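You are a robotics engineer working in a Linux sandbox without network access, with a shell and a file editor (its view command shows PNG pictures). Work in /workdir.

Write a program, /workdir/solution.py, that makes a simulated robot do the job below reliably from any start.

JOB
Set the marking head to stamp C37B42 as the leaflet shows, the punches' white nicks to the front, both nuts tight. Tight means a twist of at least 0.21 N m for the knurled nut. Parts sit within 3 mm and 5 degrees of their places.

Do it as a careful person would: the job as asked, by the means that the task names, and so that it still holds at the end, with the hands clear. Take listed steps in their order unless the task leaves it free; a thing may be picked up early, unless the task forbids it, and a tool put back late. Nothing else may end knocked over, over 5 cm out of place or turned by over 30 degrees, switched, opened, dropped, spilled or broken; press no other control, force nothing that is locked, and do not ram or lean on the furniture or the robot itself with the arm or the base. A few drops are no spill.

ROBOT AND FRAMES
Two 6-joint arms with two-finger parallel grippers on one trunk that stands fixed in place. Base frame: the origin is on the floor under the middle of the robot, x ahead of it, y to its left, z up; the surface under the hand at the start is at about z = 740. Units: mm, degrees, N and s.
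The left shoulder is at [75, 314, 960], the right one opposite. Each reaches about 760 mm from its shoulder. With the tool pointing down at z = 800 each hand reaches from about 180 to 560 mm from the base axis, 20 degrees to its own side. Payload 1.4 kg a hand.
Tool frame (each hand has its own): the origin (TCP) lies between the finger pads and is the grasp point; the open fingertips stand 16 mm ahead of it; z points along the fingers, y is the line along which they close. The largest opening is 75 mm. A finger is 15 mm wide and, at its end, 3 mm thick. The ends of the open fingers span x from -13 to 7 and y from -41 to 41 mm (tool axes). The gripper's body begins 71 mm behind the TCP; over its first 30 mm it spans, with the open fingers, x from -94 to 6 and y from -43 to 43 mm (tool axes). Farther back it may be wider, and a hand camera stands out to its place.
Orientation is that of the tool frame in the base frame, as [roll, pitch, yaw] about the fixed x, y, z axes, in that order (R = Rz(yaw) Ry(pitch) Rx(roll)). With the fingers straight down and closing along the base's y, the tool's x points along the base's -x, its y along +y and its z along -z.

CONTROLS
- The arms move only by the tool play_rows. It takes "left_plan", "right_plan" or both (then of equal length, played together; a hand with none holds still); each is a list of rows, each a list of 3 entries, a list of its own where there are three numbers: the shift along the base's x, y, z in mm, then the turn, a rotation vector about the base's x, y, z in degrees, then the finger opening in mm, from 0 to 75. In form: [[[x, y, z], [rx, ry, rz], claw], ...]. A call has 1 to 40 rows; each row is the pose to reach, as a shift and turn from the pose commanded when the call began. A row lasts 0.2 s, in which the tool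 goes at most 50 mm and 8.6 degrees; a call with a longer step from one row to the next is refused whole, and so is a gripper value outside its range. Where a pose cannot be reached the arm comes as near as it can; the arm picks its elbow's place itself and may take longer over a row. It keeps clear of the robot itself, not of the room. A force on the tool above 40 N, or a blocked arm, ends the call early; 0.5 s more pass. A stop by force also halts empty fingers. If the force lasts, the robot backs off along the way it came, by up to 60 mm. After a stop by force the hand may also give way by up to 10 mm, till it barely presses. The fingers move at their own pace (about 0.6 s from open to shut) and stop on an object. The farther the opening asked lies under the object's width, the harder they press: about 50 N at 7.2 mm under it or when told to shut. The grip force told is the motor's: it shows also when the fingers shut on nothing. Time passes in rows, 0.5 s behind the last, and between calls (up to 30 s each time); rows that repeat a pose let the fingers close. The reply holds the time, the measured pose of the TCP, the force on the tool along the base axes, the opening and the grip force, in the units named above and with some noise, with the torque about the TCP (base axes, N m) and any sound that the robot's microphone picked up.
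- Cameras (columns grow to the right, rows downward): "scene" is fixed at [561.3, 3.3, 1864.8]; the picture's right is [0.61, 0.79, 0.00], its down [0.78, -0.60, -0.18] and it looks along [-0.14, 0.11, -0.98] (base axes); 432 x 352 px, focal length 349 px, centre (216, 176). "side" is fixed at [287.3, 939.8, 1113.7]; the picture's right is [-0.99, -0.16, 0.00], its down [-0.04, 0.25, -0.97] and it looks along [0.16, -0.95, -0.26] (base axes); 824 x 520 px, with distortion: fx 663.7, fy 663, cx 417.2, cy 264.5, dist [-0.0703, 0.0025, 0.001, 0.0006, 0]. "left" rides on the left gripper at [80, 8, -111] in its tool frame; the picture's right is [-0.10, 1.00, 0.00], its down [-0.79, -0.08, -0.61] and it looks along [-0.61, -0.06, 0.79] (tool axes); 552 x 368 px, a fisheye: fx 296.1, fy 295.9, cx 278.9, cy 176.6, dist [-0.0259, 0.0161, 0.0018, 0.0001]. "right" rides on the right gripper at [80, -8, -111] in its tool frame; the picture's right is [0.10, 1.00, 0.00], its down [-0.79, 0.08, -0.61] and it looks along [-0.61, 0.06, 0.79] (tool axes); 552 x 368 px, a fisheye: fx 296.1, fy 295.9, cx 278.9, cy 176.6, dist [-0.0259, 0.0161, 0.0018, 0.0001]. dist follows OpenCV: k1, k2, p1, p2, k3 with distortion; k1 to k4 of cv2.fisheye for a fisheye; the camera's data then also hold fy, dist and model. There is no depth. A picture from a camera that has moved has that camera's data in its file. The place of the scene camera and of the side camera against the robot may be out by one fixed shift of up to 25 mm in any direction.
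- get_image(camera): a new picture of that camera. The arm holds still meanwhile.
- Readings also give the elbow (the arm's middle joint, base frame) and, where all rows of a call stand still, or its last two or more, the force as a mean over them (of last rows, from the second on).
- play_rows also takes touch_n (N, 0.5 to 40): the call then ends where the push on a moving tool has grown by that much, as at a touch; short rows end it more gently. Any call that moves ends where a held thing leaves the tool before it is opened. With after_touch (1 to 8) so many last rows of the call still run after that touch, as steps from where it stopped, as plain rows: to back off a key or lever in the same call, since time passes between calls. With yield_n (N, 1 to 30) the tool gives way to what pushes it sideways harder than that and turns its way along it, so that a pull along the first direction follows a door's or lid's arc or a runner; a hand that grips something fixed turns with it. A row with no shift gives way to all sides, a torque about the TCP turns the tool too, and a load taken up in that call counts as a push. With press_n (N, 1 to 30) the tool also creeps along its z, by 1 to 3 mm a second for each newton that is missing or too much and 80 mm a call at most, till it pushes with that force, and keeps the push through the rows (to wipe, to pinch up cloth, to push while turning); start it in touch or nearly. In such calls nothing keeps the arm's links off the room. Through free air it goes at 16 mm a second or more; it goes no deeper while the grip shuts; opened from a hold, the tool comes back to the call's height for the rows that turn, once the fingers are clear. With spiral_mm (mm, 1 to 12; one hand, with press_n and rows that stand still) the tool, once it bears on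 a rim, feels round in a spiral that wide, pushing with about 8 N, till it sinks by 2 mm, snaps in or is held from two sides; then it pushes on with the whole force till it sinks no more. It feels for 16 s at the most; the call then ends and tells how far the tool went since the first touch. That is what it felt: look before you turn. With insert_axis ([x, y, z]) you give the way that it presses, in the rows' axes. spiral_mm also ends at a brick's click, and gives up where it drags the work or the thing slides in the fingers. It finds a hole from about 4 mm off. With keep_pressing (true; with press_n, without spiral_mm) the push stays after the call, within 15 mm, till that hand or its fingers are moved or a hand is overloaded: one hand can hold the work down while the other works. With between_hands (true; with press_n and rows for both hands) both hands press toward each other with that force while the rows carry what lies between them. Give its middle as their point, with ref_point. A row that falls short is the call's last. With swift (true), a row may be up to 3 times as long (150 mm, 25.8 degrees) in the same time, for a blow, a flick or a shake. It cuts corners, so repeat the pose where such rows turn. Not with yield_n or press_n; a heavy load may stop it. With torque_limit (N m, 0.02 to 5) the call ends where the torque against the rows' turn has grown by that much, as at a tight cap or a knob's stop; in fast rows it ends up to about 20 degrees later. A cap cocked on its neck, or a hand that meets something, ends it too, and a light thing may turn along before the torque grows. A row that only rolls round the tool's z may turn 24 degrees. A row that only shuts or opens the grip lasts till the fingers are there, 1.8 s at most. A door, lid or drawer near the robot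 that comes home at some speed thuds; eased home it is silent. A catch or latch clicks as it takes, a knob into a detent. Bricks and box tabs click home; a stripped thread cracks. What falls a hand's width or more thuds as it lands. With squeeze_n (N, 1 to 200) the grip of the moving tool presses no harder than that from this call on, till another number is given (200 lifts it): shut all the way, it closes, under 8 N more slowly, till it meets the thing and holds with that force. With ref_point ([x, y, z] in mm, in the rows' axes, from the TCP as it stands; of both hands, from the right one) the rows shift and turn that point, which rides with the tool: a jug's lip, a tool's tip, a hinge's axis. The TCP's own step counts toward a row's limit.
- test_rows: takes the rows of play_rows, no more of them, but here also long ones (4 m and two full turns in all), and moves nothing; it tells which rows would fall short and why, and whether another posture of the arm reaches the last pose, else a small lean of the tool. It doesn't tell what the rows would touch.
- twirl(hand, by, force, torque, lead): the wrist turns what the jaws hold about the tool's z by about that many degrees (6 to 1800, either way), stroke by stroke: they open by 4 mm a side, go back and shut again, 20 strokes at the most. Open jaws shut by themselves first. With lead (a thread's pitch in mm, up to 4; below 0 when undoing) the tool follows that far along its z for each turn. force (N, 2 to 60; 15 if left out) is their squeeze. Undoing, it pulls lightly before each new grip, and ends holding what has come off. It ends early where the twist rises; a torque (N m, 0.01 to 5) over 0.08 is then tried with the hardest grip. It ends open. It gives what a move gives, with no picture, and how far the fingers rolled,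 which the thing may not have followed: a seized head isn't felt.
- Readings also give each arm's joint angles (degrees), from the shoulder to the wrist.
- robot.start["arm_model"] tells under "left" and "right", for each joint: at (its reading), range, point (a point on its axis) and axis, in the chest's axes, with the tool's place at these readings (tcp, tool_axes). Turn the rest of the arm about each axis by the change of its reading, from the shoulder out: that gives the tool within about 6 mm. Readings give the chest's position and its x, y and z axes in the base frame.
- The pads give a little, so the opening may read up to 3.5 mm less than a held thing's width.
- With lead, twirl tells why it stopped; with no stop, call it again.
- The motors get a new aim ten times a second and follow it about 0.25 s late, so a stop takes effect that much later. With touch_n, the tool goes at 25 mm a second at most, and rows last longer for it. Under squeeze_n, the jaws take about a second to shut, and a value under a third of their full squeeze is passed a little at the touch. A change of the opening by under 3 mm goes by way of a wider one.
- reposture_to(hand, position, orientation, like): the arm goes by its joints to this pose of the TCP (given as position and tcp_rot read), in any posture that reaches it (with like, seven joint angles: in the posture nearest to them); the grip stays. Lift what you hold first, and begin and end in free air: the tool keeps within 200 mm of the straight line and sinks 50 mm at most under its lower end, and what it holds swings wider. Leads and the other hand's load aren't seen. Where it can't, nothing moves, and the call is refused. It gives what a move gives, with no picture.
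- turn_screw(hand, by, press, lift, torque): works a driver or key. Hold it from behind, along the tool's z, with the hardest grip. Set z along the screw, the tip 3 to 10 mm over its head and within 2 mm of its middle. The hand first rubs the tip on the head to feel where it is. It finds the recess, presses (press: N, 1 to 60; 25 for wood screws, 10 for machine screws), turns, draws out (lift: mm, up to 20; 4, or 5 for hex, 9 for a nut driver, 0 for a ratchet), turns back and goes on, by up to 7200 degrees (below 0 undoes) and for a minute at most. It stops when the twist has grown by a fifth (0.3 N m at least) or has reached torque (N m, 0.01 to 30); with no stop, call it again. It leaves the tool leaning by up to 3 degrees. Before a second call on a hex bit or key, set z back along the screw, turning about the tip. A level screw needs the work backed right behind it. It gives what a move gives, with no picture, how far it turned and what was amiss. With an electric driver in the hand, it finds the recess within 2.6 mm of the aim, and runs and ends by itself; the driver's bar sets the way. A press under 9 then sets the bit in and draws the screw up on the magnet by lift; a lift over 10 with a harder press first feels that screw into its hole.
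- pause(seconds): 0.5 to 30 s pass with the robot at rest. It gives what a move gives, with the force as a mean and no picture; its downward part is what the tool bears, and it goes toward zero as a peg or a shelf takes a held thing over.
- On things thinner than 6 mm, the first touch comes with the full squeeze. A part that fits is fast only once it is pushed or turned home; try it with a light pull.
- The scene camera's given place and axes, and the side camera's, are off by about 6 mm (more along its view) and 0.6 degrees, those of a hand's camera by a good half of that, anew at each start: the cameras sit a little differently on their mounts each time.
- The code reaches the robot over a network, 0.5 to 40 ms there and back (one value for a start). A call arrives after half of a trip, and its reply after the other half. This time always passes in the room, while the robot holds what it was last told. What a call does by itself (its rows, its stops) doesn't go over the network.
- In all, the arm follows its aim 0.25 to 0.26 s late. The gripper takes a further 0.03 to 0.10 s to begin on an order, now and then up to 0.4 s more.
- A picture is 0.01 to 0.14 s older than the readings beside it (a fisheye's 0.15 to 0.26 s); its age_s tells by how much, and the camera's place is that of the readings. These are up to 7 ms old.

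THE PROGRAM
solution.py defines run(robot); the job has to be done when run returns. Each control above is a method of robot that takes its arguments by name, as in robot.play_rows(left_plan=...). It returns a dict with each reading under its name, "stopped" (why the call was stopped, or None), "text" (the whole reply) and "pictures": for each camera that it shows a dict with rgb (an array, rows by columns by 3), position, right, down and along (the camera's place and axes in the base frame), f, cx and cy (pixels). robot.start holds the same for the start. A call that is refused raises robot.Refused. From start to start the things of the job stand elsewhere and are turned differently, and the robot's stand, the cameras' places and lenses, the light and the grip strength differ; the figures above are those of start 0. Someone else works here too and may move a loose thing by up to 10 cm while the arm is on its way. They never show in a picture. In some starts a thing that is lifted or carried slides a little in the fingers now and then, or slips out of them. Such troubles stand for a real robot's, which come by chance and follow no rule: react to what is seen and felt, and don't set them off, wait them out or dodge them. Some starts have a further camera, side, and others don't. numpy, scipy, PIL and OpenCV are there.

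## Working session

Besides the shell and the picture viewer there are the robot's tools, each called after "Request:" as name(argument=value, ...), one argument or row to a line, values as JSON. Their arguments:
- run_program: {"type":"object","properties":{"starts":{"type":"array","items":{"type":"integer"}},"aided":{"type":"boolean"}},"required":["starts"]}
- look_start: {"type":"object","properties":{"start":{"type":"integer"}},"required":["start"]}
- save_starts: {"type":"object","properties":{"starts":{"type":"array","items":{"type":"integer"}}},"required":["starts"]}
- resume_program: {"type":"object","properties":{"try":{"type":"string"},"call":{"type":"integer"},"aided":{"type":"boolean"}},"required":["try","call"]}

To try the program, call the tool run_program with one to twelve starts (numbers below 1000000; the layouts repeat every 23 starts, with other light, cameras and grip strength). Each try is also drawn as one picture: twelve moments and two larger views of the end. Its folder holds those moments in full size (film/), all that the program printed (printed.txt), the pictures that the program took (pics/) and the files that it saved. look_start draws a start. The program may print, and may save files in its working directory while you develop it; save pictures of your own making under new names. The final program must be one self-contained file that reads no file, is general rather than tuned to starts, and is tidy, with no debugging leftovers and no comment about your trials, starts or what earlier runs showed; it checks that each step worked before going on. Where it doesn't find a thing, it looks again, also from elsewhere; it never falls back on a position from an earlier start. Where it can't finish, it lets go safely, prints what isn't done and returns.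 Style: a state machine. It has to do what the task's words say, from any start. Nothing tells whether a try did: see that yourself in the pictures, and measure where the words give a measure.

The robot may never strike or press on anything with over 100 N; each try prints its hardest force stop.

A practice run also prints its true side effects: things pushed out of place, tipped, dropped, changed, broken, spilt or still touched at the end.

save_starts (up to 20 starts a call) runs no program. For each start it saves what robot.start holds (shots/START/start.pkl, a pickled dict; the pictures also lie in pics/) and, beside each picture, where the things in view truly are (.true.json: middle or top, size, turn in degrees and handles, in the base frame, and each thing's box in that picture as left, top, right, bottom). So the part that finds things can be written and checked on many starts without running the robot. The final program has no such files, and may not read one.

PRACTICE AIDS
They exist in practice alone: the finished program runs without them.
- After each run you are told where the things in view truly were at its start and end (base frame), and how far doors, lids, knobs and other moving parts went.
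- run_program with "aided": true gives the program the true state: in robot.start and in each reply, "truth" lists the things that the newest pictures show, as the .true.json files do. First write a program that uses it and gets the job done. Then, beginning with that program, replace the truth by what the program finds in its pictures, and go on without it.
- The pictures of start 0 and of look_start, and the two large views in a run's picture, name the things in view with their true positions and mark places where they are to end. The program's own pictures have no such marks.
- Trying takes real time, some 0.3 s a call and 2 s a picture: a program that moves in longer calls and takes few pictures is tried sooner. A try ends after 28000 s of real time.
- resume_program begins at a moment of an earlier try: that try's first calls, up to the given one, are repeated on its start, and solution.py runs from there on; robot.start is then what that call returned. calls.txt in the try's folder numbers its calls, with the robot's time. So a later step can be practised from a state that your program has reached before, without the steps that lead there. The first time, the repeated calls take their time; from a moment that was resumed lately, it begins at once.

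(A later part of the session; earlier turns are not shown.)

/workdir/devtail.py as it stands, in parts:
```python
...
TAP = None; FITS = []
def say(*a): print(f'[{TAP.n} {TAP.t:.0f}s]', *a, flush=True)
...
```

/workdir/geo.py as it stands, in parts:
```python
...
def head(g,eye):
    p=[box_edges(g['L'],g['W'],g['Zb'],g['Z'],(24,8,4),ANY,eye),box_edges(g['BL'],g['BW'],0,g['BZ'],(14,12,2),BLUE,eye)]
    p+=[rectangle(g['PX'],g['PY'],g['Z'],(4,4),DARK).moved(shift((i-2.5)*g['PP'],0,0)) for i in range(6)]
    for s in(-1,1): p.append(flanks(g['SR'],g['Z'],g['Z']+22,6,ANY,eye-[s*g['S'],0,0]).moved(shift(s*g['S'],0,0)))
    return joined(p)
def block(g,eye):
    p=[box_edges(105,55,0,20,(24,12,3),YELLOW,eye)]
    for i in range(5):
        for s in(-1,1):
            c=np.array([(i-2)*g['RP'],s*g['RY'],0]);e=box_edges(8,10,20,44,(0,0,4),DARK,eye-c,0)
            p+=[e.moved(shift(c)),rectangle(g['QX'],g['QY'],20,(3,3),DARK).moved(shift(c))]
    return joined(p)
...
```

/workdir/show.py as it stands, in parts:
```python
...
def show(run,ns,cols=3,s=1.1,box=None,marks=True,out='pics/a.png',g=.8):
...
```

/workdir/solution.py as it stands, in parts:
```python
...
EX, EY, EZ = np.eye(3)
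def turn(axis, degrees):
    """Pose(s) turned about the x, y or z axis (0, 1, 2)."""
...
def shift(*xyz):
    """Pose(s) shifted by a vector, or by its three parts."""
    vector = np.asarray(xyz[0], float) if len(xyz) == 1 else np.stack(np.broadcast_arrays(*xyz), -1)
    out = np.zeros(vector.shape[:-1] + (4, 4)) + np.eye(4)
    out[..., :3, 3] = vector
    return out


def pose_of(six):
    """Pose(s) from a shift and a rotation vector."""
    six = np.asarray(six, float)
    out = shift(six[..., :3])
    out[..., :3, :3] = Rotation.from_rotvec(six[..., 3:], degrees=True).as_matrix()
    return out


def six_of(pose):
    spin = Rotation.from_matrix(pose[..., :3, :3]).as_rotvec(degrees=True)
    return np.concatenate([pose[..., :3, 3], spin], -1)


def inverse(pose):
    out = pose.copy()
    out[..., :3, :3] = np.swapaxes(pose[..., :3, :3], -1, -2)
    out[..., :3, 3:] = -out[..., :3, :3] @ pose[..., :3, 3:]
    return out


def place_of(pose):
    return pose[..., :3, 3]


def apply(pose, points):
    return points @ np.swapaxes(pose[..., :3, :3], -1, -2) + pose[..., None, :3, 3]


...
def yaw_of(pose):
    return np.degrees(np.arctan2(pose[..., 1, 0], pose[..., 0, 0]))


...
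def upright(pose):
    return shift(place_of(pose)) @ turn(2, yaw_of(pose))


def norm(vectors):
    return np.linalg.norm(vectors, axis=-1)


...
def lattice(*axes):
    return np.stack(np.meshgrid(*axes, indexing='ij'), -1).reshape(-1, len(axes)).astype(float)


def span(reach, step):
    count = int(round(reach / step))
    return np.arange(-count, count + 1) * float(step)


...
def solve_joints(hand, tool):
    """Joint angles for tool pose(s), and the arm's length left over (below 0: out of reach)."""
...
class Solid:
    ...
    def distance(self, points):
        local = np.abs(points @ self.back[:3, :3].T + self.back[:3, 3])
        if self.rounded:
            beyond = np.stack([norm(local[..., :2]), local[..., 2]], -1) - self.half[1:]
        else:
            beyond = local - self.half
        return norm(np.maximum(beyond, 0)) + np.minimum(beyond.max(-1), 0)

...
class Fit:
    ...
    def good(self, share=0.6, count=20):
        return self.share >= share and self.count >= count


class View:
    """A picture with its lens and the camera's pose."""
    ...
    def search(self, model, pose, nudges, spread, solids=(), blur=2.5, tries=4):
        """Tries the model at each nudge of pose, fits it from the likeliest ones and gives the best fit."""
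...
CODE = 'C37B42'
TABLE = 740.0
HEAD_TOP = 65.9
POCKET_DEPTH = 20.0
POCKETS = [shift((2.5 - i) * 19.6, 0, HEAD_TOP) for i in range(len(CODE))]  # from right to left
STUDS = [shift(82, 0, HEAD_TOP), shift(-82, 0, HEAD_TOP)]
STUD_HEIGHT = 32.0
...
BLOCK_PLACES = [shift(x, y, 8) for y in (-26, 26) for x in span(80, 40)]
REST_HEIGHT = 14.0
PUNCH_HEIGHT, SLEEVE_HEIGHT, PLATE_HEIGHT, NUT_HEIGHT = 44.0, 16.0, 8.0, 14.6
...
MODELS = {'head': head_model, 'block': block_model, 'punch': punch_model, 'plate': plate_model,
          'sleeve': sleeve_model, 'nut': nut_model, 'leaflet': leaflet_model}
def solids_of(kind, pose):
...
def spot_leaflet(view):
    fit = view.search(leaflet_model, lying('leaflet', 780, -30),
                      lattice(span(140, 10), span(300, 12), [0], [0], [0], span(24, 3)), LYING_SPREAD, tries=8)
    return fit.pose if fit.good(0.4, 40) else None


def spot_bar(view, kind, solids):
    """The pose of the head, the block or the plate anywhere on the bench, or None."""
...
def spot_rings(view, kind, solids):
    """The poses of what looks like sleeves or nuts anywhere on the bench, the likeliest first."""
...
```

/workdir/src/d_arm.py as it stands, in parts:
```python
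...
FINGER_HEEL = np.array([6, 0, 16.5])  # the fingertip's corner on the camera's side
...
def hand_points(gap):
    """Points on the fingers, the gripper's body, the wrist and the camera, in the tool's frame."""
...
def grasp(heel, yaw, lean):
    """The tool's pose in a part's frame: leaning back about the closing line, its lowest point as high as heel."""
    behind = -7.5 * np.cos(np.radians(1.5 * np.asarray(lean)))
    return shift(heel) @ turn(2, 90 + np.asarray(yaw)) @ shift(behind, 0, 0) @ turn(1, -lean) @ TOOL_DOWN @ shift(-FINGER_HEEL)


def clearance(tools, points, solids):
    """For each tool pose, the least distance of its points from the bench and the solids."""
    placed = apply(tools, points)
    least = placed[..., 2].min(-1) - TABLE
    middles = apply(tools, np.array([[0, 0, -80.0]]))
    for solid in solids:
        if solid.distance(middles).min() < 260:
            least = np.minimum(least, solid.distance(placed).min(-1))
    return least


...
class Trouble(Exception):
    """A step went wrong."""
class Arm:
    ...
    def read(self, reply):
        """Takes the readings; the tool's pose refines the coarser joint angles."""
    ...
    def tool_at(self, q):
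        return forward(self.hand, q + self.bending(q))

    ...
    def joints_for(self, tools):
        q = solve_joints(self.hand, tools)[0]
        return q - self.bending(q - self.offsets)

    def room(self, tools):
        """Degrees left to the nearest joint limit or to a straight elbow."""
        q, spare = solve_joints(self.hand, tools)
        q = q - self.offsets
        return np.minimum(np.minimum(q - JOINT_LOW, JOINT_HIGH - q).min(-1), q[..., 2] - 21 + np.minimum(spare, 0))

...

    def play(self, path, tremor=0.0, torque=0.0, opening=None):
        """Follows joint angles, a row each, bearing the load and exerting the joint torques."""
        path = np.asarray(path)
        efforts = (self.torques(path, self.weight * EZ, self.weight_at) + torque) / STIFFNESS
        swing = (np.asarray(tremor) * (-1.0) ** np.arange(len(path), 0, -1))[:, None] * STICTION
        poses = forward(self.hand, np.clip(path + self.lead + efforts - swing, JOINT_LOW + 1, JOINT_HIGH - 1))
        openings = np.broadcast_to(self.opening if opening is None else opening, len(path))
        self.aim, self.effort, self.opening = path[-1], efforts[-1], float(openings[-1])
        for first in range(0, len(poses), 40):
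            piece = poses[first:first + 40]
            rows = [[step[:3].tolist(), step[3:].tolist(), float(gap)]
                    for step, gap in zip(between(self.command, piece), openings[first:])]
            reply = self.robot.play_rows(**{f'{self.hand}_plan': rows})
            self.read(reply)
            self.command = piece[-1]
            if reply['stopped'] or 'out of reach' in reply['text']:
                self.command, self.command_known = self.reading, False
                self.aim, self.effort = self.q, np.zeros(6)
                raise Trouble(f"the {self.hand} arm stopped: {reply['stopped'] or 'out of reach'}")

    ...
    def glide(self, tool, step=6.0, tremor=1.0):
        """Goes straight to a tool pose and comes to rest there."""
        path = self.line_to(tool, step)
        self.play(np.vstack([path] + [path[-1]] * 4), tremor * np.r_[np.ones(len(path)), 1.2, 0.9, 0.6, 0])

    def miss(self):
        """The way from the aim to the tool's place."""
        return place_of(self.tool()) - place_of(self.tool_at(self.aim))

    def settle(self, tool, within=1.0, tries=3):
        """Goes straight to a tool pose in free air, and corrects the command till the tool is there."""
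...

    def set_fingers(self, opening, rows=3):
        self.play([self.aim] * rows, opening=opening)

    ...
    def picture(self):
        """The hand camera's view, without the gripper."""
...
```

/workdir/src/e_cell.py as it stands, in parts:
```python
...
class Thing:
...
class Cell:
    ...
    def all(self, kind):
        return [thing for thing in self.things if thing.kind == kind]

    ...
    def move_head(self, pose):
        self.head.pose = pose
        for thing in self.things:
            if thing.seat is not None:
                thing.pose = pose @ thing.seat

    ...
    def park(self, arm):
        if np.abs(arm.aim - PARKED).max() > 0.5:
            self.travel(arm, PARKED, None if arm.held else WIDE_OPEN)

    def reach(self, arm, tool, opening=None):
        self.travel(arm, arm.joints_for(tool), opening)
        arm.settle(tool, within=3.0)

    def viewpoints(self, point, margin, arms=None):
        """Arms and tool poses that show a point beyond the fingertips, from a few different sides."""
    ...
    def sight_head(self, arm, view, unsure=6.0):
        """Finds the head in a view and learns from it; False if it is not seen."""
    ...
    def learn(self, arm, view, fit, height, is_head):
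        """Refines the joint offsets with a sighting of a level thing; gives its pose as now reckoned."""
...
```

```bash
cd /workdir && cat src/e_cell.py devtail.py exp_common.py exp1.py show.py lib.py vw.py
```

```text
# -------------------------------------------------------------- the work cell

RAISING = np.array([0, -1, 0.35, 0, 0, 0])  # joint motion that lifts the hand
PARKED = np.array([-45.0, 0, 102, 76, 90, -45])
LOOSE = (6, 6, 6, 2, 2, 2)
CLOSE = (2.5, 2.5, 2, 0.4, 0.4, 0.5)


class Thing:
    def __init__(self, kind, pose, name=None):
        self.kind, self.pose, self.name = kind, pose, name or kind
        self.seat = None  # its pose in the head's frame, once it is fitted

    def solids(self):
        return solids_of(self.kind, self.pose)


class Cell:
    """The two arms, and what is known of the things on the bench."""

    def __init__(self, robot):
        self.robot = robot
        self.arms = [Arm(robot, hand) for hand in SIDE]
        self.things = []
        self.head = None
        self.sightings = []

    def all(self, kind):
        return [thing for thing in self.things if thing.kind == kind]

    def solids(self, *but):
        but += tuple(arm.held for arm in self.arms)
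        return [solid for thing in self.things if thing not in but for solid in thing.solids()]

    def move_head(self, pose):
        self.head.pose = pose
        for thing in self.things:
            if thing.seat is not None:
                thing.pose = pose @ thing.seat

    # ---- moving about

    def body(self, arm, gap):
        """Points on the hand and on what it holds."""
        points = [hand_points(gap)]
        if arm.held:
            for solid in solids_of(arm.held.kind, arm.grip):
                points.append(apply(solid.pose, lattice(*(np.linspace(-h, h, int(h / 5) + 2) for h in solid.half))))
        return np.vstack(points)

    def route(self, arm, goal, opening):
        """Joint waypoints to the goal, lifted as far as is needed to pass everything."""
        body, solids = np.vstack([self.body(arm, arm.gap), hand_points(opening)]), self.solids()
        ends = arm.tool_at(np.array([arm.aim, goal]))
        at_ends = clearance(ends, body, solids)
        for up, down in sorted(itertools.product((0, 5, 10, 17), repeat=2), key=sum):
            path = [arm.aim, arm.aim + up * RAISING, goal + down * RAISING, goal]
            tools = arm.tool_at(np.vstack([np.linspace(a, b, int(np.abs(b - a).max() / 2.5) + 2)
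                                           for a, b in zip(path, path[1:])]))
            gone = norm(place_of(tools)[:, None] - place_of(ends))
            if (clearance(tools, body, solids) >= np.minimum((at_ends - 2 + 0.25 * gone).min(1), 28)).all():
                return path
        raise Trouble(f'no free way for the {arm.hand} hand')

    def travel(self, arm, goal, opening=None):
        """Takes an arm to joint angles; the other arm makes room first."""
        if goal is not PARKED:
            self.park(next(other for other in self.arms if other is not arm))
        arm.carry(self.route(arm, goal, arm.gap if opening is None else opening), opening)
        if norm(arm.miss()) > 30:
            raise Trouble(f'the {arm.hand} hand is held back')
        arm.take_command()

    def park(self, arm):
        if np.abs(arm.aim - PARKED).max() > 0.5:
            self.travel(arm, PARKED, None if arm.held else WIDE_OPEN)

    def reach(self, arm, tool, opening=None):
        self.travel(arm, arm.joints_for(tool), opening)
        arm.settle(tool, within=3.0)

    def viewpoints(self, point, margin, arms=None):
        """Arms and tool poses that show a point beyond the fingertips, from a few different sides."""
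        yaw, lean, far = lattice(span(70, 10), np.arange(0, 56, 5), (190, 220, 260, 320)).T
        aimed = [80, 0, -111] + far[:, None] * unit(np.array([-0.34, 0, 0.94]))
        tools = shift(point) @ turn(2, yaw) @ turn(1, -lean) @ TOOL_DOWN @ shift(-aimed)
        cost = lean + 0.15 * np.abs(yaw) + 0.15 * far
        options = sorted(((cost[i], i, arm) for arm in arms or self.arms for i in np.flatnonzero(arm.room(tools) > 6)),
                         key=lambda option: option[:2])
        body, used = hand_points(WIDE_OPEN), []
        for _, i, arm in options:
            if (all(abs(yaw[i] - other) >= 30 for other in used)
                    and clearance(tools[i], body, self.solids()) > margin):
                used.append(yaw[i])
                yield arm, tools[i]

    # ---- looking and calibrating

    def head_model(self, eye):
        return head_model(eye, sum(punch.seat is not None for punch in self.all('punch')))

    def screens(self, arm, *but):
        """What may hide an edge from an arm's camera."""
        held = solids_of(arm.held.kind, arm.part()) if arm.held and arm.held not in but else []
        return self.solids(*but) + held

    def sight_head(self, arm, view, unsure=6.0):
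        """Finds the head in a view and learns from it; False if it is not seen."""
        solids = self.screens(arm, self.head)
        fit = view.fit(self.head_model, self.head.pose, CLOSE, solids) if unsure < 10 else Fit(None)
        if not fit.good(0.75, 40):
            nudges = lattice(span(unsure + 4, 4), span(unsure + 4, 4), span(min(unsure, 12), 6), [0], [0], span(4, 4))
            fit = view.search(self.head_model, self.head.pose, nudges, LOOSE, solids, blur=3, tries=6)
            fit = view.fit(self.head_model, fit.pose, LOOSE, solids)
        if not fit.good(0.6, 40) or lean_of(fit.pose) > 12:
            return False
        self.move_head(self.learn(arm, view, fit, TABLE, True))
        return True

    def learn(self, arm, view, fit, height, is_head):
        """Refines the joint offsets with a sighting of a level thing; gives its pose as now reckoned."""
        seen = inverse(view.pose) @ fit.pose
        doubt = np.array([0.6, 0.6, 0.6, 0.12, 0.12, 0.12] if is_head else [1e5, 1e5, 0.6, 0.15, 0.15, 1e5])
        weight = np.linalg.inv(np.linalg.inv(fit.information + 1e-4 * np.eye(6)) + np.diag(doubt ** 2))
        self.sightings.append((arm, arm.q + arm.bending(arm.q) - arm.offsets,
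                               arm.mount @ seen @ shift(0, 0, TABLE - height), np.linalg.cholesky(weight).T))
        self.calibrate()
        view.pose = arm.tool() @ arm.mount
        return view.pose @ seen

    def calibrate(self):
        """Least squares for both arms' joint offsets: the head stands still, and the bench is level."""
        def misfits(x):
            head = shift(x[12], x[13], TABLE + x[14]) @ turn(2, x[15])
            parts = [x[:12] / np.tile([0.5, 0.8, 0.8, 2.5, 2.5, 2.5], 2), x[14:15] / 4]
            for arm, offsets in zip(self.arms, (x[:6], x[6:12])):
                own = [sighting[1:] for sighting in self.sightings if sighting[0] is arm]
                if own:
                    q, seen, weight = map(np.array, zip(*own))
                    misfit = np.einsum('nij,nj->ni', weight, between(head, forward(arm.hand, q + offsets) @ seen))
                    parts.append((misfit / (1 + (norm(misfit)[:, None] / 6) ** 2) ** 0.25).ravel())
            return np.concatenate(parts)

        x = np.r_[self.arms[0].offsets, self.arms[1].offsets, place_of(self.head.pose)[:2], 0, yaw_of(self.head.pose)]
        x = least_squares(misfits, x, max_nfev=25, ftol=1e-4).x
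        self.arms[0].offsets, self.arms[1].offsets = x[:6], x[6:12]



# ======================= development only =======================
import pickle, time, os, copy
np.set_printoptions(precision=2, suppress=True, linewidth=200)
class Tap:
    def __init__(s, robot):
        s.r = robot; s.start = robot.start; s.Refused = robot.Refused; s.n = 0; s.log = []; s.t = 0; s.pics = 0; s.truth = None
        os.makedirs('v', exist_ok=True)
    def __reduce__(s): return (str, ('tap',))
    def __getattr__(s, name):
        def call(**k):
            o = getattr(s.r, name)(**k); s.n += 1; s.t = o.get('time', s.t); s.truth = o.get('truth')
            e = dict(o)
            if o.get('pictures'):
                e['pictures'] = {c: {a: b for a, b in p.items() if a != 'rgb'} for c, p in o['pictures'].items()}
                for c, p in o['pictures'].items(): cv2.imwrite(f'v/{s.n}.png', p['rgb'][..., ::-1]); s.pics += 1
            s.log.append((s.n, name, k, e)); s.last = o
            return o
        return call
TAP = None; FITS = []
def say(*a): print(f'[{TAP.n} {TAP.t:.0f}s]', *a, flush=True)
_fit, _search = View.fit, View.search
def _note(view, model, f, solids):
    E = model(view.eye(f.pose)).moved(f.pose); E = E[view.shows(E.points, solids)]
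    FITS.append((TAP.n, getattr(model, '__name__', '?'), view.pose.copy(), f.pose, f.share, f.count, np.float32(view.project(E.points))))
def fit2(self, model, pose, spread, solids=(), *a, **k):
    f = _fit(self, model, pose, spread, solids, *a, **k)
    if not getattr(self, 'busy', 0): _note(self, model, f, solids)
    return f
def search2(self, model, pose, nudges, spread, solids=(), *a, **k):
    self.busy = 1; f = _search(self, model, pose, nudges, spread, solids, *a, **k); self.busy = 0; _note(self, model, f, solids); return f
View.fit, View.search = fit2, search2
def run(robot):
    global TAP
    TAP = Tap(robot); t0 = time.time()
    try: dev(TAP)
    finally:
        pickle.dump((TAP.log, FITS), open('log.pkl', 'wb')); say('real', round(time.time() - t0), 'cpu', round(time.process_time()), 'pics', TAP.pics)
def setup(robot, hands=(0,)):
    c = Cell(robot)
    for a in c.arms:
        a.picture(); c.park(a)
    v = View(robot.get_image(camera='scene')['pictures']['scene'])
    c.things.append(Thing('leaflet', spot_leaflet(v)))
    for k in ('head', 'block', 'plate'): c.things.append(Thing(k, spot_bar(v, k, c.solids())))
    c.head = c.all('head')[0]; block = c.all('block')[0]
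    c.things.append(Thing('rest', c.all('plate')[0].pose @ shift(0, 0, -14)))
    for k in ('sleeve', 'nut'): c.things += [Thing(k, p) for p in spot_rings(v, k, c.solids())[:2]]
    c.things += [Thing('punch', block.pose @ p, n) for p, n in zip(BLOCK_PLACES, '78BCH12345')]
    first = True
    for h in hands:
        a = c.arms[h]
        for k, (_, tool) in zip(range(2), c.viewpoints(place_of(c.head.pose) + 50 * EZ, 40, [a])):
            c.reach(a, tool); old = c.head.pose
            say('head', c.sight_head(a, a.picture(), 45 if k == 0 else 12), FITS[-1][4:6], six_of(c.head.pose), a.offsets)
            if first:
                for t in c.things:
                    if t is not c.head: t.pose = shift((place_of(c.head.pose) - place_of(old)) * [1, 1, 0]) @ t.pose
            first = False
    return c
def see_block(c, a):
    block = c.all('block')[0]; v = a.picture()
    f = v.search(block_model, block.pose, lattice(span(15, 3), span(15, 3), [0], [0], [0], span(2, 2)), (6, 6, 3, .7, .7, 3), c.solids(block))
    for p, pl in zip(c.all('punch'), BLOCK_PLACES):
        if p.seat is None: p.pose = f.pose @ pl
    f = v.fit(block_model, f.pose, (6, 6, 3, .7, .7, 3), c.solids(block))
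    block.pose = c.learn(a, v, f, TABLE, False)
    for p, pl in zip(c.all('punch'), BLOCK_PLACES):
        if p.seat is None: p.pose = block.pose @ pl
    say('block', round(f.share, 2), f.count, six_of(block.pose @ turn(2, -yaw_of(block.pose))), yaw_of(block.pose).round(2))
    return v
def dev(robot):
    c = setup(robot); a = c.arms[0]
    for k, ch in enumerate(CODE[:3]):
        p = next(t for t in c.things if t.name == ch)
        for lean in np.arange(10, 60, 2.5):
            G = grasp((0, 0, 27), 0, lean)
            if min(a.room(c.head.pose @ POCKETS[k] @ shift(0, 0, z) @ G) for z in (-12, 30)) > 7 and a.room(shift(0, 0, 40) @ p.pose @ G) > 6: break
        say('lean', lean)
        c.reach(a, shift(0, 0, 35) @ p.pose @ G, 32); see_block(c, a)
        a.settle(shift(0, 0, 22) @ p.pose @ G, 2); a.settle(p.pose @ G); v = see_block(c, a)
        f = v.fit(punch_model, p.pose, (1, 1, .2, 1, 1, 2), c.solids(p), (3, 2, 2)); say('punch', f.share, f.count, six_of(inverse(p.pose) @ f.pose))
        grip = inverse(a.tool()) @ p.pose; say('grip', six_of(G @ grip))
        a.set_fingers(0); say('gap', a.gap, a.miss())
        e = six_of(G @ grip) * [0, 1, 1, 1, 0, 0]; a.held, a.grip = p, inverse(G) @ pose_of(e)
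        a.weight, a.weight_at = 1.0, place_of(a.grip @ shift(0, 0, 21))
        a.glide(shift(0, 0, 40) @ p.pose @ G, 4); say('lifted', a.miss(), a.aim - a.q)
        def look():
            v = a.picture(); ok = c.sight_head(a, v); s = FITS[-1][4:6]; P = a.part()
            f = v.fit(punch_model, P, (1.5, 1.5, 1.5, 2, 2, 2), c.solids(), (4, 3, 2))
            say('look', ok, np.array(s), place_of(c.head.pose), 'punch', round(f.share, 2), f.count, six_of(inverse(P) @ f.pose), 'rel', six_of(inverse(c.head.pose @ POCKETS[k]) @ P))
        over = lambda x, y, z: c.head.pose @ POCKETS[k] @ shift(x, y, z) @ inverse(a.grip)
        rel = lambda: six_of(inverse(c.head.pose @ POCKETS[k]) @ a.part())
        c.reach(a, over(0, 0, 30)); look(); a.settle(over(0, 0, 5)); look()
        for dx, dy in [(0, 0), (0, 0), (0, -1), (0, 1), (1, 0), (-1, 0), (.7, .7), (-.7, .7), (.7, -.7), (-.7, -.7)]:
            a.settle(over(dx, dy, 4), .6); r0 = rel()
            a.glide(over(dx, dy, -6), 1.0, 1.2); say('peck', dx, dy, r0[:3], rel())
            if rel()[2] < -3: break
        look(); a.glide(over(0, 0, -12), 1.0, 1.2); say('deeper', rel())
        a.weight = 0; a.set_fingers(20); a.held = None; a.picture()
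        a.glide(shift(0, 0, 30) @ a.tool(), 3); p.seat = POCKETS[k] @ shift(0, 0, -POCKET_DEPTH); c.sight_head(a, a.picture())
        say([(t['name'], t['centre'], t['yaw'], t['tilt']) for t in TAP.truth if t['name'].split()[1] == ['c', 'three', 'seven'][k]])
import sys
from vw import *
def show(run,ns,cols=3,s=1.1,box=None,marks=True,out='pics/a.png',g=.8):
    ims=[];cache={}
    for n in ns:
        r,n=n if isinstance(n,tuple) else (run,n)
        if r not in cache: cache[r]=pickle.load(open(f'runs/{r}/log.pkl','rb'))[1]
        im=gam(up(cv2.imread(f'runs/{r}/v/{n}.png')[...,::-1],s),g).copy()
        last={f[1]:f for f in cache[r] if f[0]==n}
        for f,col in zip(last.values() if marks else[],[(255,0,255),(0,255,0),(0,255,255),(255,255,0),(255,128,0)]*3):
            for u in f[6]: cv2.circle(im,tuple(np.int32(((u+.5)*s-.5)*16).tolist()),12,col,-1,cv2.LINE_AA,4)
        im=flip(im)
        if box: im=im[int(box[1]*s):int(box[3]*s),int(box[0]*s):int(box[2]*s)]
        ims.append(im)
    grid(ims,cols,out,labels=ns)
import glob as _g
exec(''.join(open(f).read() for f in sorted(_g.glob('/workdir/src/*.py'))))
from vw import *
def draw(v,E,s=2,im=None,col=(255,0,255)):
    im=up(v.rgb,s) if im is None else im
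    for u in v.project(E.points): cv2.circle(im,tuple(np.int32(((u+.5)*s-.5)*16).tolist()),14,col,-1,cv2.LINE_AA,4)
    return im
def truth(i):
    import json
    return json.load(open(f'shots/{i}/pics/000_scene.true.json'))['things']
def start(i): return pickle.load(open(f'shots/{i}/start.pkl','rb'))
import pickle,cv2,numpy as np,glob
np.set_printoptions(precision=2,suppress=True,linewidth=190)
def load(run):
    L=pickle.load(open(f'runs/{run}/log.pkl','rb'))
    return [(k['camera'],o['pictures'][k['camera']],o) for n,k,o in L if n=='get_image']
def up(im,s): return cv2.resize(im,None,fx=s,fy=s,interpolation=cv2.INTER_CUBIC if s>=1 else cv2.INTER_AREA)
def grid(ims,cols,out='pics/a.png',labels=None):
    H=max(i.shape[0] for i in ims);W=max(i.shape[1] for i in ims);o=[]
    for k,i in enumerate(ims):
        if i.ndim==2: i=np.dstack([i]*3)
        c=np.zeros((H,W,3),np.uint8);c[:i.shape[0],:i.shape[1]]=np.clip(i,0,255)
        if labels is not None: cv2.putText(c,str(labels[k]),(3,14),0,0.5,(255,255,0),1)
        o.append(c)
    while len(o)%cols:o.append(o[0]*0)
    cv2.imwrite(out,np.vstack([np.hstack(o[i:i+cols]) for i in range(0,len(o),cols)])[...,::-1])
def flip(im): return np.ascontiguousarray(im[::-1,::-1])
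def gam(im,g=.6): return (255*(im/255.)**g).astype(np.uint8)
```

```bash
cd /workdir && cat runs/008_start1/printed.txt | cut -c1-250; python -c "
from show import *
show('008_start1',[17,21,26,30,35,38],cols=3,s=1.1)"
```

```text
[10 13s] head True (np.float64(0.9114470842332614), 248) [501.41  -1.14 738.39   0.    -0.01 -91.38] [-0.   -0.46 -0.23  0.44  0.24 -0.15]
[13 17s] head True (np.float64(0.9252336448598131), 229) [501.95  -0.15 738.39  -0.1    0.01 -90.51] [ 0.   -0.47 -0.2   0.52  0.52  0.73]
[13 17s] lean 27.5
[17 24s] block 0.95 147 [567.12 292.64 737.62   0.17   0.2    0.  ] -74.93
[21 31s] block 0.89 129 [567.4  293.15 737.33   0.16   0.18   0.  ] -74.36
[21 31s] punch 0.7 30 [ 0.05 -0.28 -0.02  0.29 -0.49  0.04]
[21 31s] grip [-0.91  0.75 -0.09 -0.01  0.28  0.19]
[22 32s] gap 15.2 [-0.23 -0.28  0.14]
[23 36s] lifted [-0.85 -0.39 -4.38] [-0.07 -0.52 -0.07  0.21  0.03  0.27]
[26 42s] look True [  0.95 215.  ] [502.02  -0.95 738.16] punch 1.0 31 [-0.26  1.33  0.24  1.99  0.12 -0.4 ] rel [ 1.37 -0.87 31.03  0.25  0.25 -1.7 ]
[30 48s] look True [  0.96 216.  ] [501.5   -1.64 738.12] punch 0.87 31 [-0.12  0.47  0.09  0.85 -0.38 -0.11] rel [-1.18  0.4   3.68 -0.07  0.17 -0.08]
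[34 58s] peck 0 0 [1.01 0.16 6.88] [ 0.99  0.08 -7.85  0.16 -0.06 -0.1 ]
[35 58s] look True [  0.98 215.  ] [500.95  -1.86 738.35] punch 1.0 19 [-0.25  0.14 -0.09  0.17  0.18 -0.37] rel [ 0.6   0.88 -6.76  0.24 -0.16 -0.09]
[36 61s] deeper [  0.3    1.26 -14.54   0.14   0.18  -0.02]
[40 65s] real 57 cpu 3 pics 12
Traceback (most recent call last):
  File "solution.py", line 1036, in run
    try: dev(TAP)
         ~~~^^^^^
  File "solution.py", line 1102, in dev
    say([(t['name'], t['centre'], t['yaw'], t['tilt']) for t in TAP.truth if t['name'].split()[1] == ['c', 'three', 'seven'][k]])
                                                                             ~~~~~~~~~~~~~~~~~^^^
IndexError: list index out of range
```

View /workdir/pics/a.png

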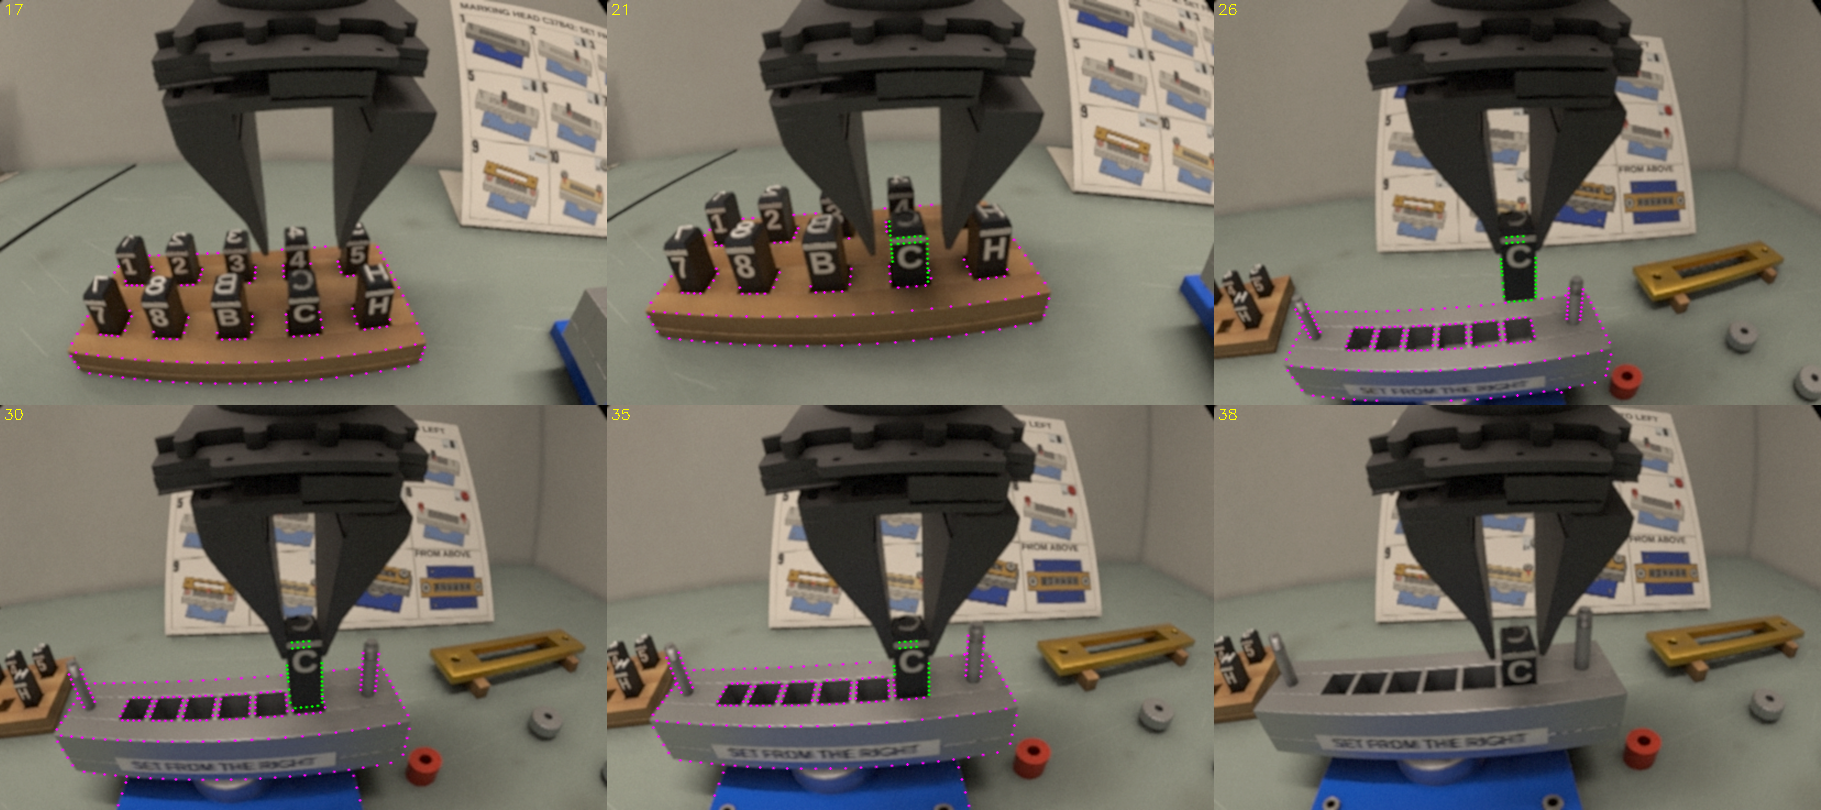

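```bash
cd /workdir && python -c "
from show import *
show('008_start1',[26,30,40],cols=3,s=4,box=(220,170,370,330),marks=False,g=.6)"
```

```text
(no output)
```

View /workdir/pics/a.png

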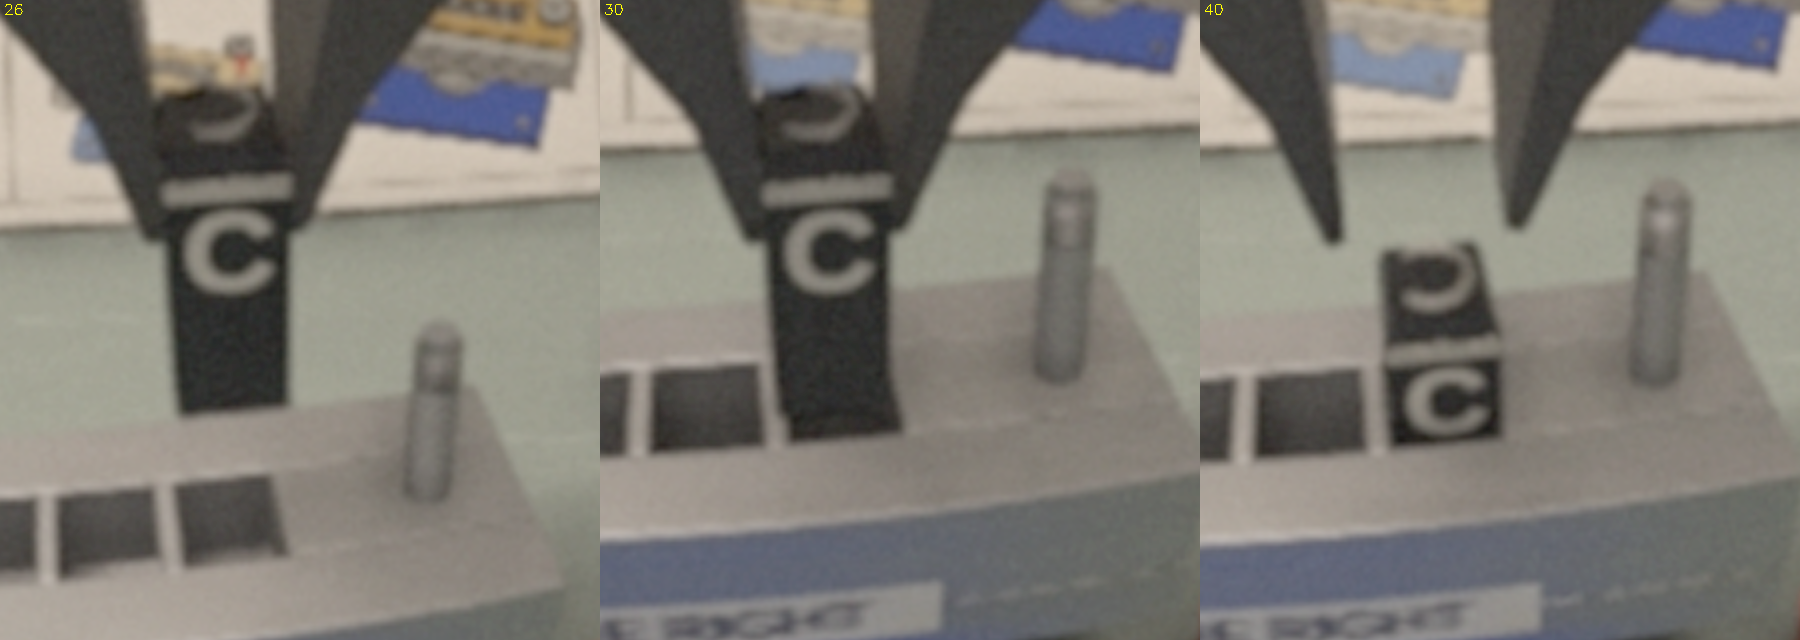

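```bash
cd /workdir && python - <<'E'
s=open('src/d_arm.py').read()
s=s.replace('''def clearance(tools, points, solids):
    """For each tool pose, the least distance of its points from the bench and the solids."""
    placed = apply(tools, points)
    least = placed[..., 2].min(-1) - TABLE
''','''def clearance(tools, points, solids, scale=1.0):
    """For each tool pose, the least distance of its points from the bench and the solids, each in its scale."""
    placed = apply(tools, points)
    least = ((placed[..., 2] - TABLE) / scale).min(-1)
''').replace("least = np.minimum(least, solid.distance(placed).min(-1))","least = np.minimum(least, (solid.distance(placed) / scale).min(-1))")
s=s.replace("def play(self, path, tremor=0.0, torque=0.0, opening=None):","def play(self, path, tremor=0.0, torque=0.0, opening=None, **options):")
s=s.replace("reply = self.robot.play_rows(**{f'{self.hand}_plan': rows})","reply = self.robot.play_rows(**{f'{self.hand}_plan': rows}, **options)")
s=s.replace('''    def set_fingers(self, opening, rows=3):
        self.play([self.aim] * rows, opening=opening)''','''    def set_fingers(self, opening, rows=3, **options):
        self.play([self.aim] * rows, opening=opening, **options)''')
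open('src/d_arm.py','w').write(s)
E
cat > src/f_job.py <<'E'
# ------------------------------------------------------------------ the job

LEANS = np.arange(0, 66, 3.0)
ANY_YAW = turn(2, np.arange(0, 360, 10))


class Handling:
    """How a kind of part is gripped and fitted. entry and release are heights over its seat."""

    def __init__(self, heel, width, opening, weight, middle, entry, release, twins):
        self.grasps = grasp(heel, 0, LEANS)
        self.width, self.opening, self.weight, self.middle = width, opening, weight, middle * EZ
        self.entry, self.release = entry, release
        self.twins = twins  # the turns that leave the part as it is


HANDLING = {'punch': Handling((0, 0, 28), 16, 32, 1.0, 21, POCKET_DEPTH, 11, turn(2, [0])),
            'sleeve': Handling((0, 0, 4), 22, 40, 0.3, 8, STUD_HEIGHT, 3, ANY_YAW),
            'plate': Handling((78.4, 0, 0), 39.2, 58, 4.0, 4, STUD_HEIGHT - SLEEVE_HEIGHT, 8, turn(2, [0, 180])),
            'nut': Handling((0, 0, 4), 30, 48, 0.6, 8, STUD_HEIGHT - SLEEVE_HEIGHT - PLATE_HEIGHT, 0, ANY_YAW)}
STEPS = ([(f'punch {sign}', pocket @ shift(0, 0, -POCKET_DEPTH)) for sign, pocket in zip(CODE, POCKETS)]
         + [('sleeve', stud) for stud in STUDS] + [('plate', shift(0, 0, HEAD_TOP + SLEEVE_HEIGHT))]
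         + [('nut', stud @ shift(0, 0, SLEEVE_HEIGHT + PLATE_HEIGHT)) for stud in STUDS])
PECKS = [(0, 0), (0, 0), (0, -1), (0, 1), (1, 0), (-1, 0), (0, 0), (0, -2), (0, 2), (1, 1), (-1, 1), (1, -1), (-1, -1)]


class Job(Cell):
    def __init__(self, robot):
        super().__init__(robot)
        self.steps = list(STEPS)
        self.scene_shift = np.zeros(3)
        self.arm = self.part = self.grasp = self.goal = None

    def work(self, state):
        while state:
            state = state()

    def scene(self):
        for arm in self.arms:
            self.park(arm)
        view = View(self.robot.get_image(camera='scene')['pictures']['scene'])
        view.pose = shift(self.scene_shift) @ view.pose
        return view

    def survey(self):
        for arm in self.arms:
            arm.picture()
        view = self.scene()
        self.things.append(Thing('leaflet', spot_leaflet(view)))
        for kind in ('head', 'block', 'plate'):
            self.things.append(Thing(kind, spot_bar(view, kind, self.solids())))
        self.head, self.block = self.all('head')[0], self.all('block')[0]
        self.things.append(Thing('rest', self.all('plate')[0].pose @ shift(0, 0, -REST_HEIGHT)))
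        for kind in ('sleeve', 'nut'):
            self.things += [Thing(kind, pose) for pose in spot_rings(view, kind, self.solids())]
        self.things += [Thing('punch', self.block.pose @ p, f'punch {n}') for p, n in zip(BLOCK_PLACES, '78BCH12345')]
        rough = place_of(self.head.pose)
        for arm in self.arms[::-1]:
            for unsure, (_, tool) in zip((45, 12), self.viewpoints(place_of(self.head.pose) + 50 * EZ, 40, [arm])):
                self.reach(arm, tool)
                self.sight_head(arm, arm.picture(), unsure)
        self.scene_shift = (place_of(self.head.pose) - rough) * [1, 1, 0]
        for thing in self.things:
            if thing is not self.head:
                thing.pose = shift(self.scene_shift) @ thing.pose
        return self.find

    def locate(self, arm, view, thing, unsure):
        """Finds a thing near where it is thought to be."""
        if thing.kind == 'punch':
            if not self.locate(arm, view, self.block, unsure):
                return False
            fit = view.fit(punch_model, thing.pose, (1, 1, 0.2, 1, 1, 2), self.solids(thing), (3, 2, 2))
            return fit.good(0.4, 8)
        model, riders = MODELS[thing.kind], [p for p in self.all('punch') if p.seat is None and thing is self.block]
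        spread = (6, 6, 2, 0.7, 0.7, 3)
        turns = [0] if thing.kind in ('sleeve', 'nut') else span(unsure / 5, 2)
        fit = view.search(model, thing.pose, lattice(span(unsure, 2.5), span(unsure, 2.5), [0], [0], [0], turns),
                          spread, self.solids(thing, *riders))
        screens = self.solids(thing, *riders) + [solid for p in riders for solid in
                                                 solids_of('punch', fit.pose @ inverse(thing.pose) @ p.pose)]
        fit = view.fit(model, fit.pose, spread, screens)
        if not fit.good(0.55, 25):
            return False
        pose = self.learn(arm, view, fit, TABLE + REST_HEIGHT * (thing.kind == 'plate'), False)
        pose = upright(pose)
        for punch in riders:
            punch.pose = pose @ inverse(thing.pose) @ punch.pose
        thing.pose, thing.seen = pose, True
        return True

    def find(self):
        if not self.steps:
            return self.finish
        name, self.seat = self.steps[0]
        for thing in [thing for thing in self.things if thing.name == name and thing.seat is None]:
            mark = self.block if thing.kind == 'punch' else thing
            if not mark.seen:
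                for arm, tool in itertools.islice(self.viewpoints(place_of(mark.pose) + 10 * EZ, 30), 2):
                    self.reach(arm, tool)
                    if self.locate(arm, arm.picture(), mark, 30):
                        break
            if mark.seen:
                self.part, self.how = thing, HANDLING[thing.kind]
                return self.plan
            self.things.remove(thing)
        raise Trouble(f'no {name} in sight')

    def ease(self, arm, tools, gap, rise, solids):
        """How well an arm can work at tool poses and rise from them: 1 at best, below 0 not at all."""
        ease = np.minimum((np.minimum(arm.room(tools), arm.room(shift(0, 0, rise) @ tools)) - 4) / 14, 1)
        points = hand_points(gap)
        scale = 1 + 0.03 * np.maximum(norm((points - FINGER_HEEL) * [1, 0, 1]) - 15, 0)
        for height in (0, rise / 2):
            chosen = ease > 0
            if chosen.any():
                free = clearance(shift(0, 0, height) @ tools[chosen], points, solids, scale)
                ease[chosen] = np.minimum(ease[chosen], (free - 1) / 2.5)
        return ease

    def plan(self):
        """Chooses the arm, the grasp and the part's turn at both ends."""
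        part, how, options = self.part, self.how, []
        beside = self.all('punch') if part.kind in ('punch', 'plate') else []
        level = shift(0, 0, max(TABLE - part.pose[2, 3], 0))
        for arm in self.arms:
            merits = []
            for pose, gap, rise, solids in (
                    (level @ part.pose, how.opening, 40, self.solids(part)),
                    (self.head.pose @ self.seat @ shift(0, 0, how.release), how.width + 8, how.entry + 20, self.solids(part, *beside))):
                tools = pose @ how.twins[:, None] @ how.grasps
                ease = self.ease(arm, tools, gap, rise, solids)
                merits.append(np.where(ease > 0, ease - 0.002 * np.abs(solve_joints(arm.hand, tools)[0][..., 5]), -9))
            total = merits[0].max(0) + merits[1].max(0) - 0.03 * np.abs(LEANS - 12)
            best = total.argmax()
            options.append((total[best], arm, best, merits[0][:, best].argmax(), merits[1][:, best].argmax()))
        merit, self.arm, best, here, there = max(options, key=lambda option: option[0])
        if merit < -5:
            raise Trouble(f'no arm can bring the {part.name} to its place')
        part.pose, self.goal, self.grasp = part.pose @ how.twins[here], self.seat @ how.twins[there], how.grasps[best]
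        say('plan', part.name, self.arm.hand, 'lean', LEANS[best], 'merit', round(merit, 2), place_of(part.pose), round(yaw_of(part.pose) + 90), round(yaw_of(self.goal)))
        return self.approach

    def approach(self):
        arm, part = self.arm, self.part
        self.reach(arm, shift(0, 0, 35) @ part.pose @ self.grasp, self.how.opening)
        if not self.locate(arm, arm.picture(), part, 12):
            raise Trouble(f'the {part.name} is not where it was')
        say('hover', FITS[-1][4:6], place_of(part.pose))
        arm.settle(shift(0, 0, 20) @ part.pose @ self.grasp, 2)
        return self.take

    def take(self):
        arm, part, how = self.arm, self.part, self.how
        arm.settle(part.pose @ self.grasp)
        if not self.locate(arm, arm.picture(), part, 5):
            raise Trouble(f'the {part.name} is not between the fingers')
        error = six_of(self.grasp @ inverse(arm.tool()) @ part.pose)
        arm.set_fingers(0, squeeze_n=200)
        say('take', FITS[-1][4:6], place_of(part.pose), 'error', error, 'gap', arm.gap, arm.miss(), 'lead', arm.lead)
        if abs(arm.gap - how.width + 1) > 2.5:
            raise Trouble(f'the fingers missed the {part.name}')
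        arm.held, arm.grip = part, inverse(self.grasp) @ pose_of(error * [0, 1, 1, 1, 0, 0])
        arm.weight, arm.weight_at = how.weight, place_of(arm.grip @ shift(how.middle))
        arm.glide(shift(0, 0, 40) @ part.pose @ self.grasp, 4)
        say('lifted', arm.miss(), arm.aim - arm.q, arm.gap)
        return self.bring

    def over(self, x, y, z):
        """The tool's pose with the held part so far from its seat."""
        return self.head.pose @ self.goal @ shift(x, y, z) @ inverse(self.arm.grip)

    def astray(self):
        """The nudge from its seat to the held part."""
        return six_of(inverse(self.head.pose @ self.goal) @ self.arm.part())

    def look_in_hand(self):
        arm = self.arm
        if abs(arm.gap - self.how.width + 1) > 2.5:
            raise Trouble(f'the {self.part.name} slipped from the fingers')
        view = arm.picture()
        seen = self.sight_head(arm, view); s = FITS[-1][4:6]
        fit = view.fit(MODELS[self.part.kind], arm.part(), (0.7, 0.7, 0.7, 0.7, 0.7, 0.7), self.solids(), (4, 3, 2))
        say('look', seen, np.array(s), place_of(self.head.pose), 'part', round(fit.share, 2), fit.count, six_of(inverse(arm.part()) @ fit.pose), 'rel', self.astray())
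        if fit.good(0.6, 15):
            arm.grip = inverse(arm.tool()) @ fit.pose

    def bring(self):
        self.reach(self.arm, self.over(0, 0, self.how.entry + 25))
        self.look_in_hand()
        self.arm.settle(self.over(0, 0, self.how.entry + 6))
        self.look_in_hand()
        say('lead', self.arm.lead)
        return self.insert

    def insert(self):
        arm, how = self.arm, self.how
        for x, y in PECKS:
            arm.settle(self.over(x, y, how.entry + 4), 0.7); r0 = self.astray()[:3]
            arm.glide(self.over(x, y, how.entry - 7), 1.0, 1.2)
            say('peck', x, y, r0 - how.entry * EZ, self.astray() - [0, 0, how.entry, 0, 0, 0])
            if self.part.kind == 'nut':
                return self.screw
            if self.astray()[2] < how.entry - 3:
                arm.glide(self.over(x, y, how.release), 2.0, 1.2)
                say('down', self.astray())
                return self.release
            self.look_in_hand()
        raise Trouble(f'the {self.part.name} does not go in')

    def release(self):
        arm = self.arm
        arm.weight, arm.held = 0.0, None
        arm.set_fingers(self.how.width + (4 if self.part.kind == 'punch' else 8))
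        say('released', arm.miss())
        arm.glide(shift(0, 0, 30) @ arm.tool_at(arm.aim), 3)
        return self.check

    def check(self):
        arm, part = self.arm, self.part
        part.seat = self.goal
        self.move_head(self.head.pose)
        view = arm.picture()
        self.sight_head(arm, view)
        fit = view.fit(MODELS[part.kind], part.pose, (0.5, 0.5, 3, 1, 1, 1), self.solids(part))
        say('check', part.name, round(fit.share, 2), fit.count, six_of(inverse(part.pose) @ fit.pose))
        self.steps.pop(0)
        return self.find

    def finish(self):
        for arm in self.arms:
            self.park(arm)
E
sed -i 's/        self.seat = None  # its pose in the head.s frame, once it is fitted/&\n        self.seen = False  # by a hand camera, where it lies now/' src/e_cell.py
cat > exp2.py <<'E'
START = int(os.getcwd().split('start')[-1])
def tr(word): return [(t['name'], t['centre'], t['yaw'], t['tilt']) for t in (TAP.truth or []) if word in t['name']]
def screw(self):
    a = self.arm
    self.look_in_hand(); say(tr('nut'))
    base = self.over(0, 0, 0); c = self.head.pose @ self.seat
    G = inverse(self.head.pose @ self.goal) @ base
    yaws = np.arange(-120, 121, 5.); e = self.ease(a, self.head.pose @ self.goal @ turn(2, yaws) @ shift(0, 0, 3) @ G, 46, 10, self.solids())
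    lo = hi = 24
    while lo > 0 and e[lo - 1] > .2: lo -= 1
    while hi < 48 and e[hi + 1] > .2: hi += 1
    lo, hi = max(yaws[lo], -70), min(yaws[hi], 70); say('range', lo, hi)
    def arc(y0, y1, z0, z1, step=6):
        n = int(abs(y1 - y0) / step) + 2
        return a.joints_for(self.head.pose @ self.goal @ turn(2, np.linspace(y0, y1, n)[1:]) @ shift(0, 0, np.linspace(z0, z1, n)[1:]) @ G)
    y = 0; z = self.astray()[2]
    for k in range(22):
        a.play(arc(y, lo, z - 5, z - 5), 0.0)
        r = self.astray(); lag = a.aim - a.q
        say('stroke', k, r, 'lag', round(r[5] - lo, 2), lag, 'T', TAP.last[a.hand + '_wrist_torque'], a.gap, [l for l in TAP.last['text'].split('\n') if 'sound' in l.lower() or 'heard' in l.lower()])
        tight = r[5] - lo > 4.5
        a.weight = 0; a.held = None; a.set_fingers(46, 2); self.part.seat = self.goal @ shift(0, 0, z); self.move_head(self.head.pose)
        G = self.grasp; a.grip = inverse(G)
        p = arc(lo, hi, z + 1, z + 1, 7); a.play(np.vstack([p] + [p[-1]] * 4), np.r_[np.ones(len(p)), 1.4, 1, .6, 0]); y = hi
        v = a.picture(); self.sight_head(a, v)
        f = v.fit(nut_model, self.part.pose, (.3, .3, 3, 1, 1, 1), self.solids(self.part)); z = six_of(inverse(self.head.pose @ self.goal) @ f.pose)[2]
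        say('  nut', round(f.share, 2), f.count, round(z, 2), self.astray()[:3], tr('nut'))
        if tight: break
        a.set_fingers(0, 5, squeeze_n=15)
    a.glide(shift(0, 0, 30) @ a.tool_at(a.aim), 3)
    return self.check
Job.screw = screw
def dev(robot):
    j = Job(robot)
    j.steps = {1: STEPS[:6], 2: STEPS[:6], 5: STEPS[:6]}.get(START, STEPS[6:10])
    j.work(j.survey)
E
cat src/*.py devtail.py exp2.py > solution.py; python -c "import solution"
```

```text
Traceback (most recent call last):
  File "<string>", line 1, in <module>
    import solution
  File "/workdir/solution.py", line 1272, in <module>
    START = int(os.getcwd().split('start')[-1])
ValueError: invalid literal for int() with base 10: '/workdir'
```

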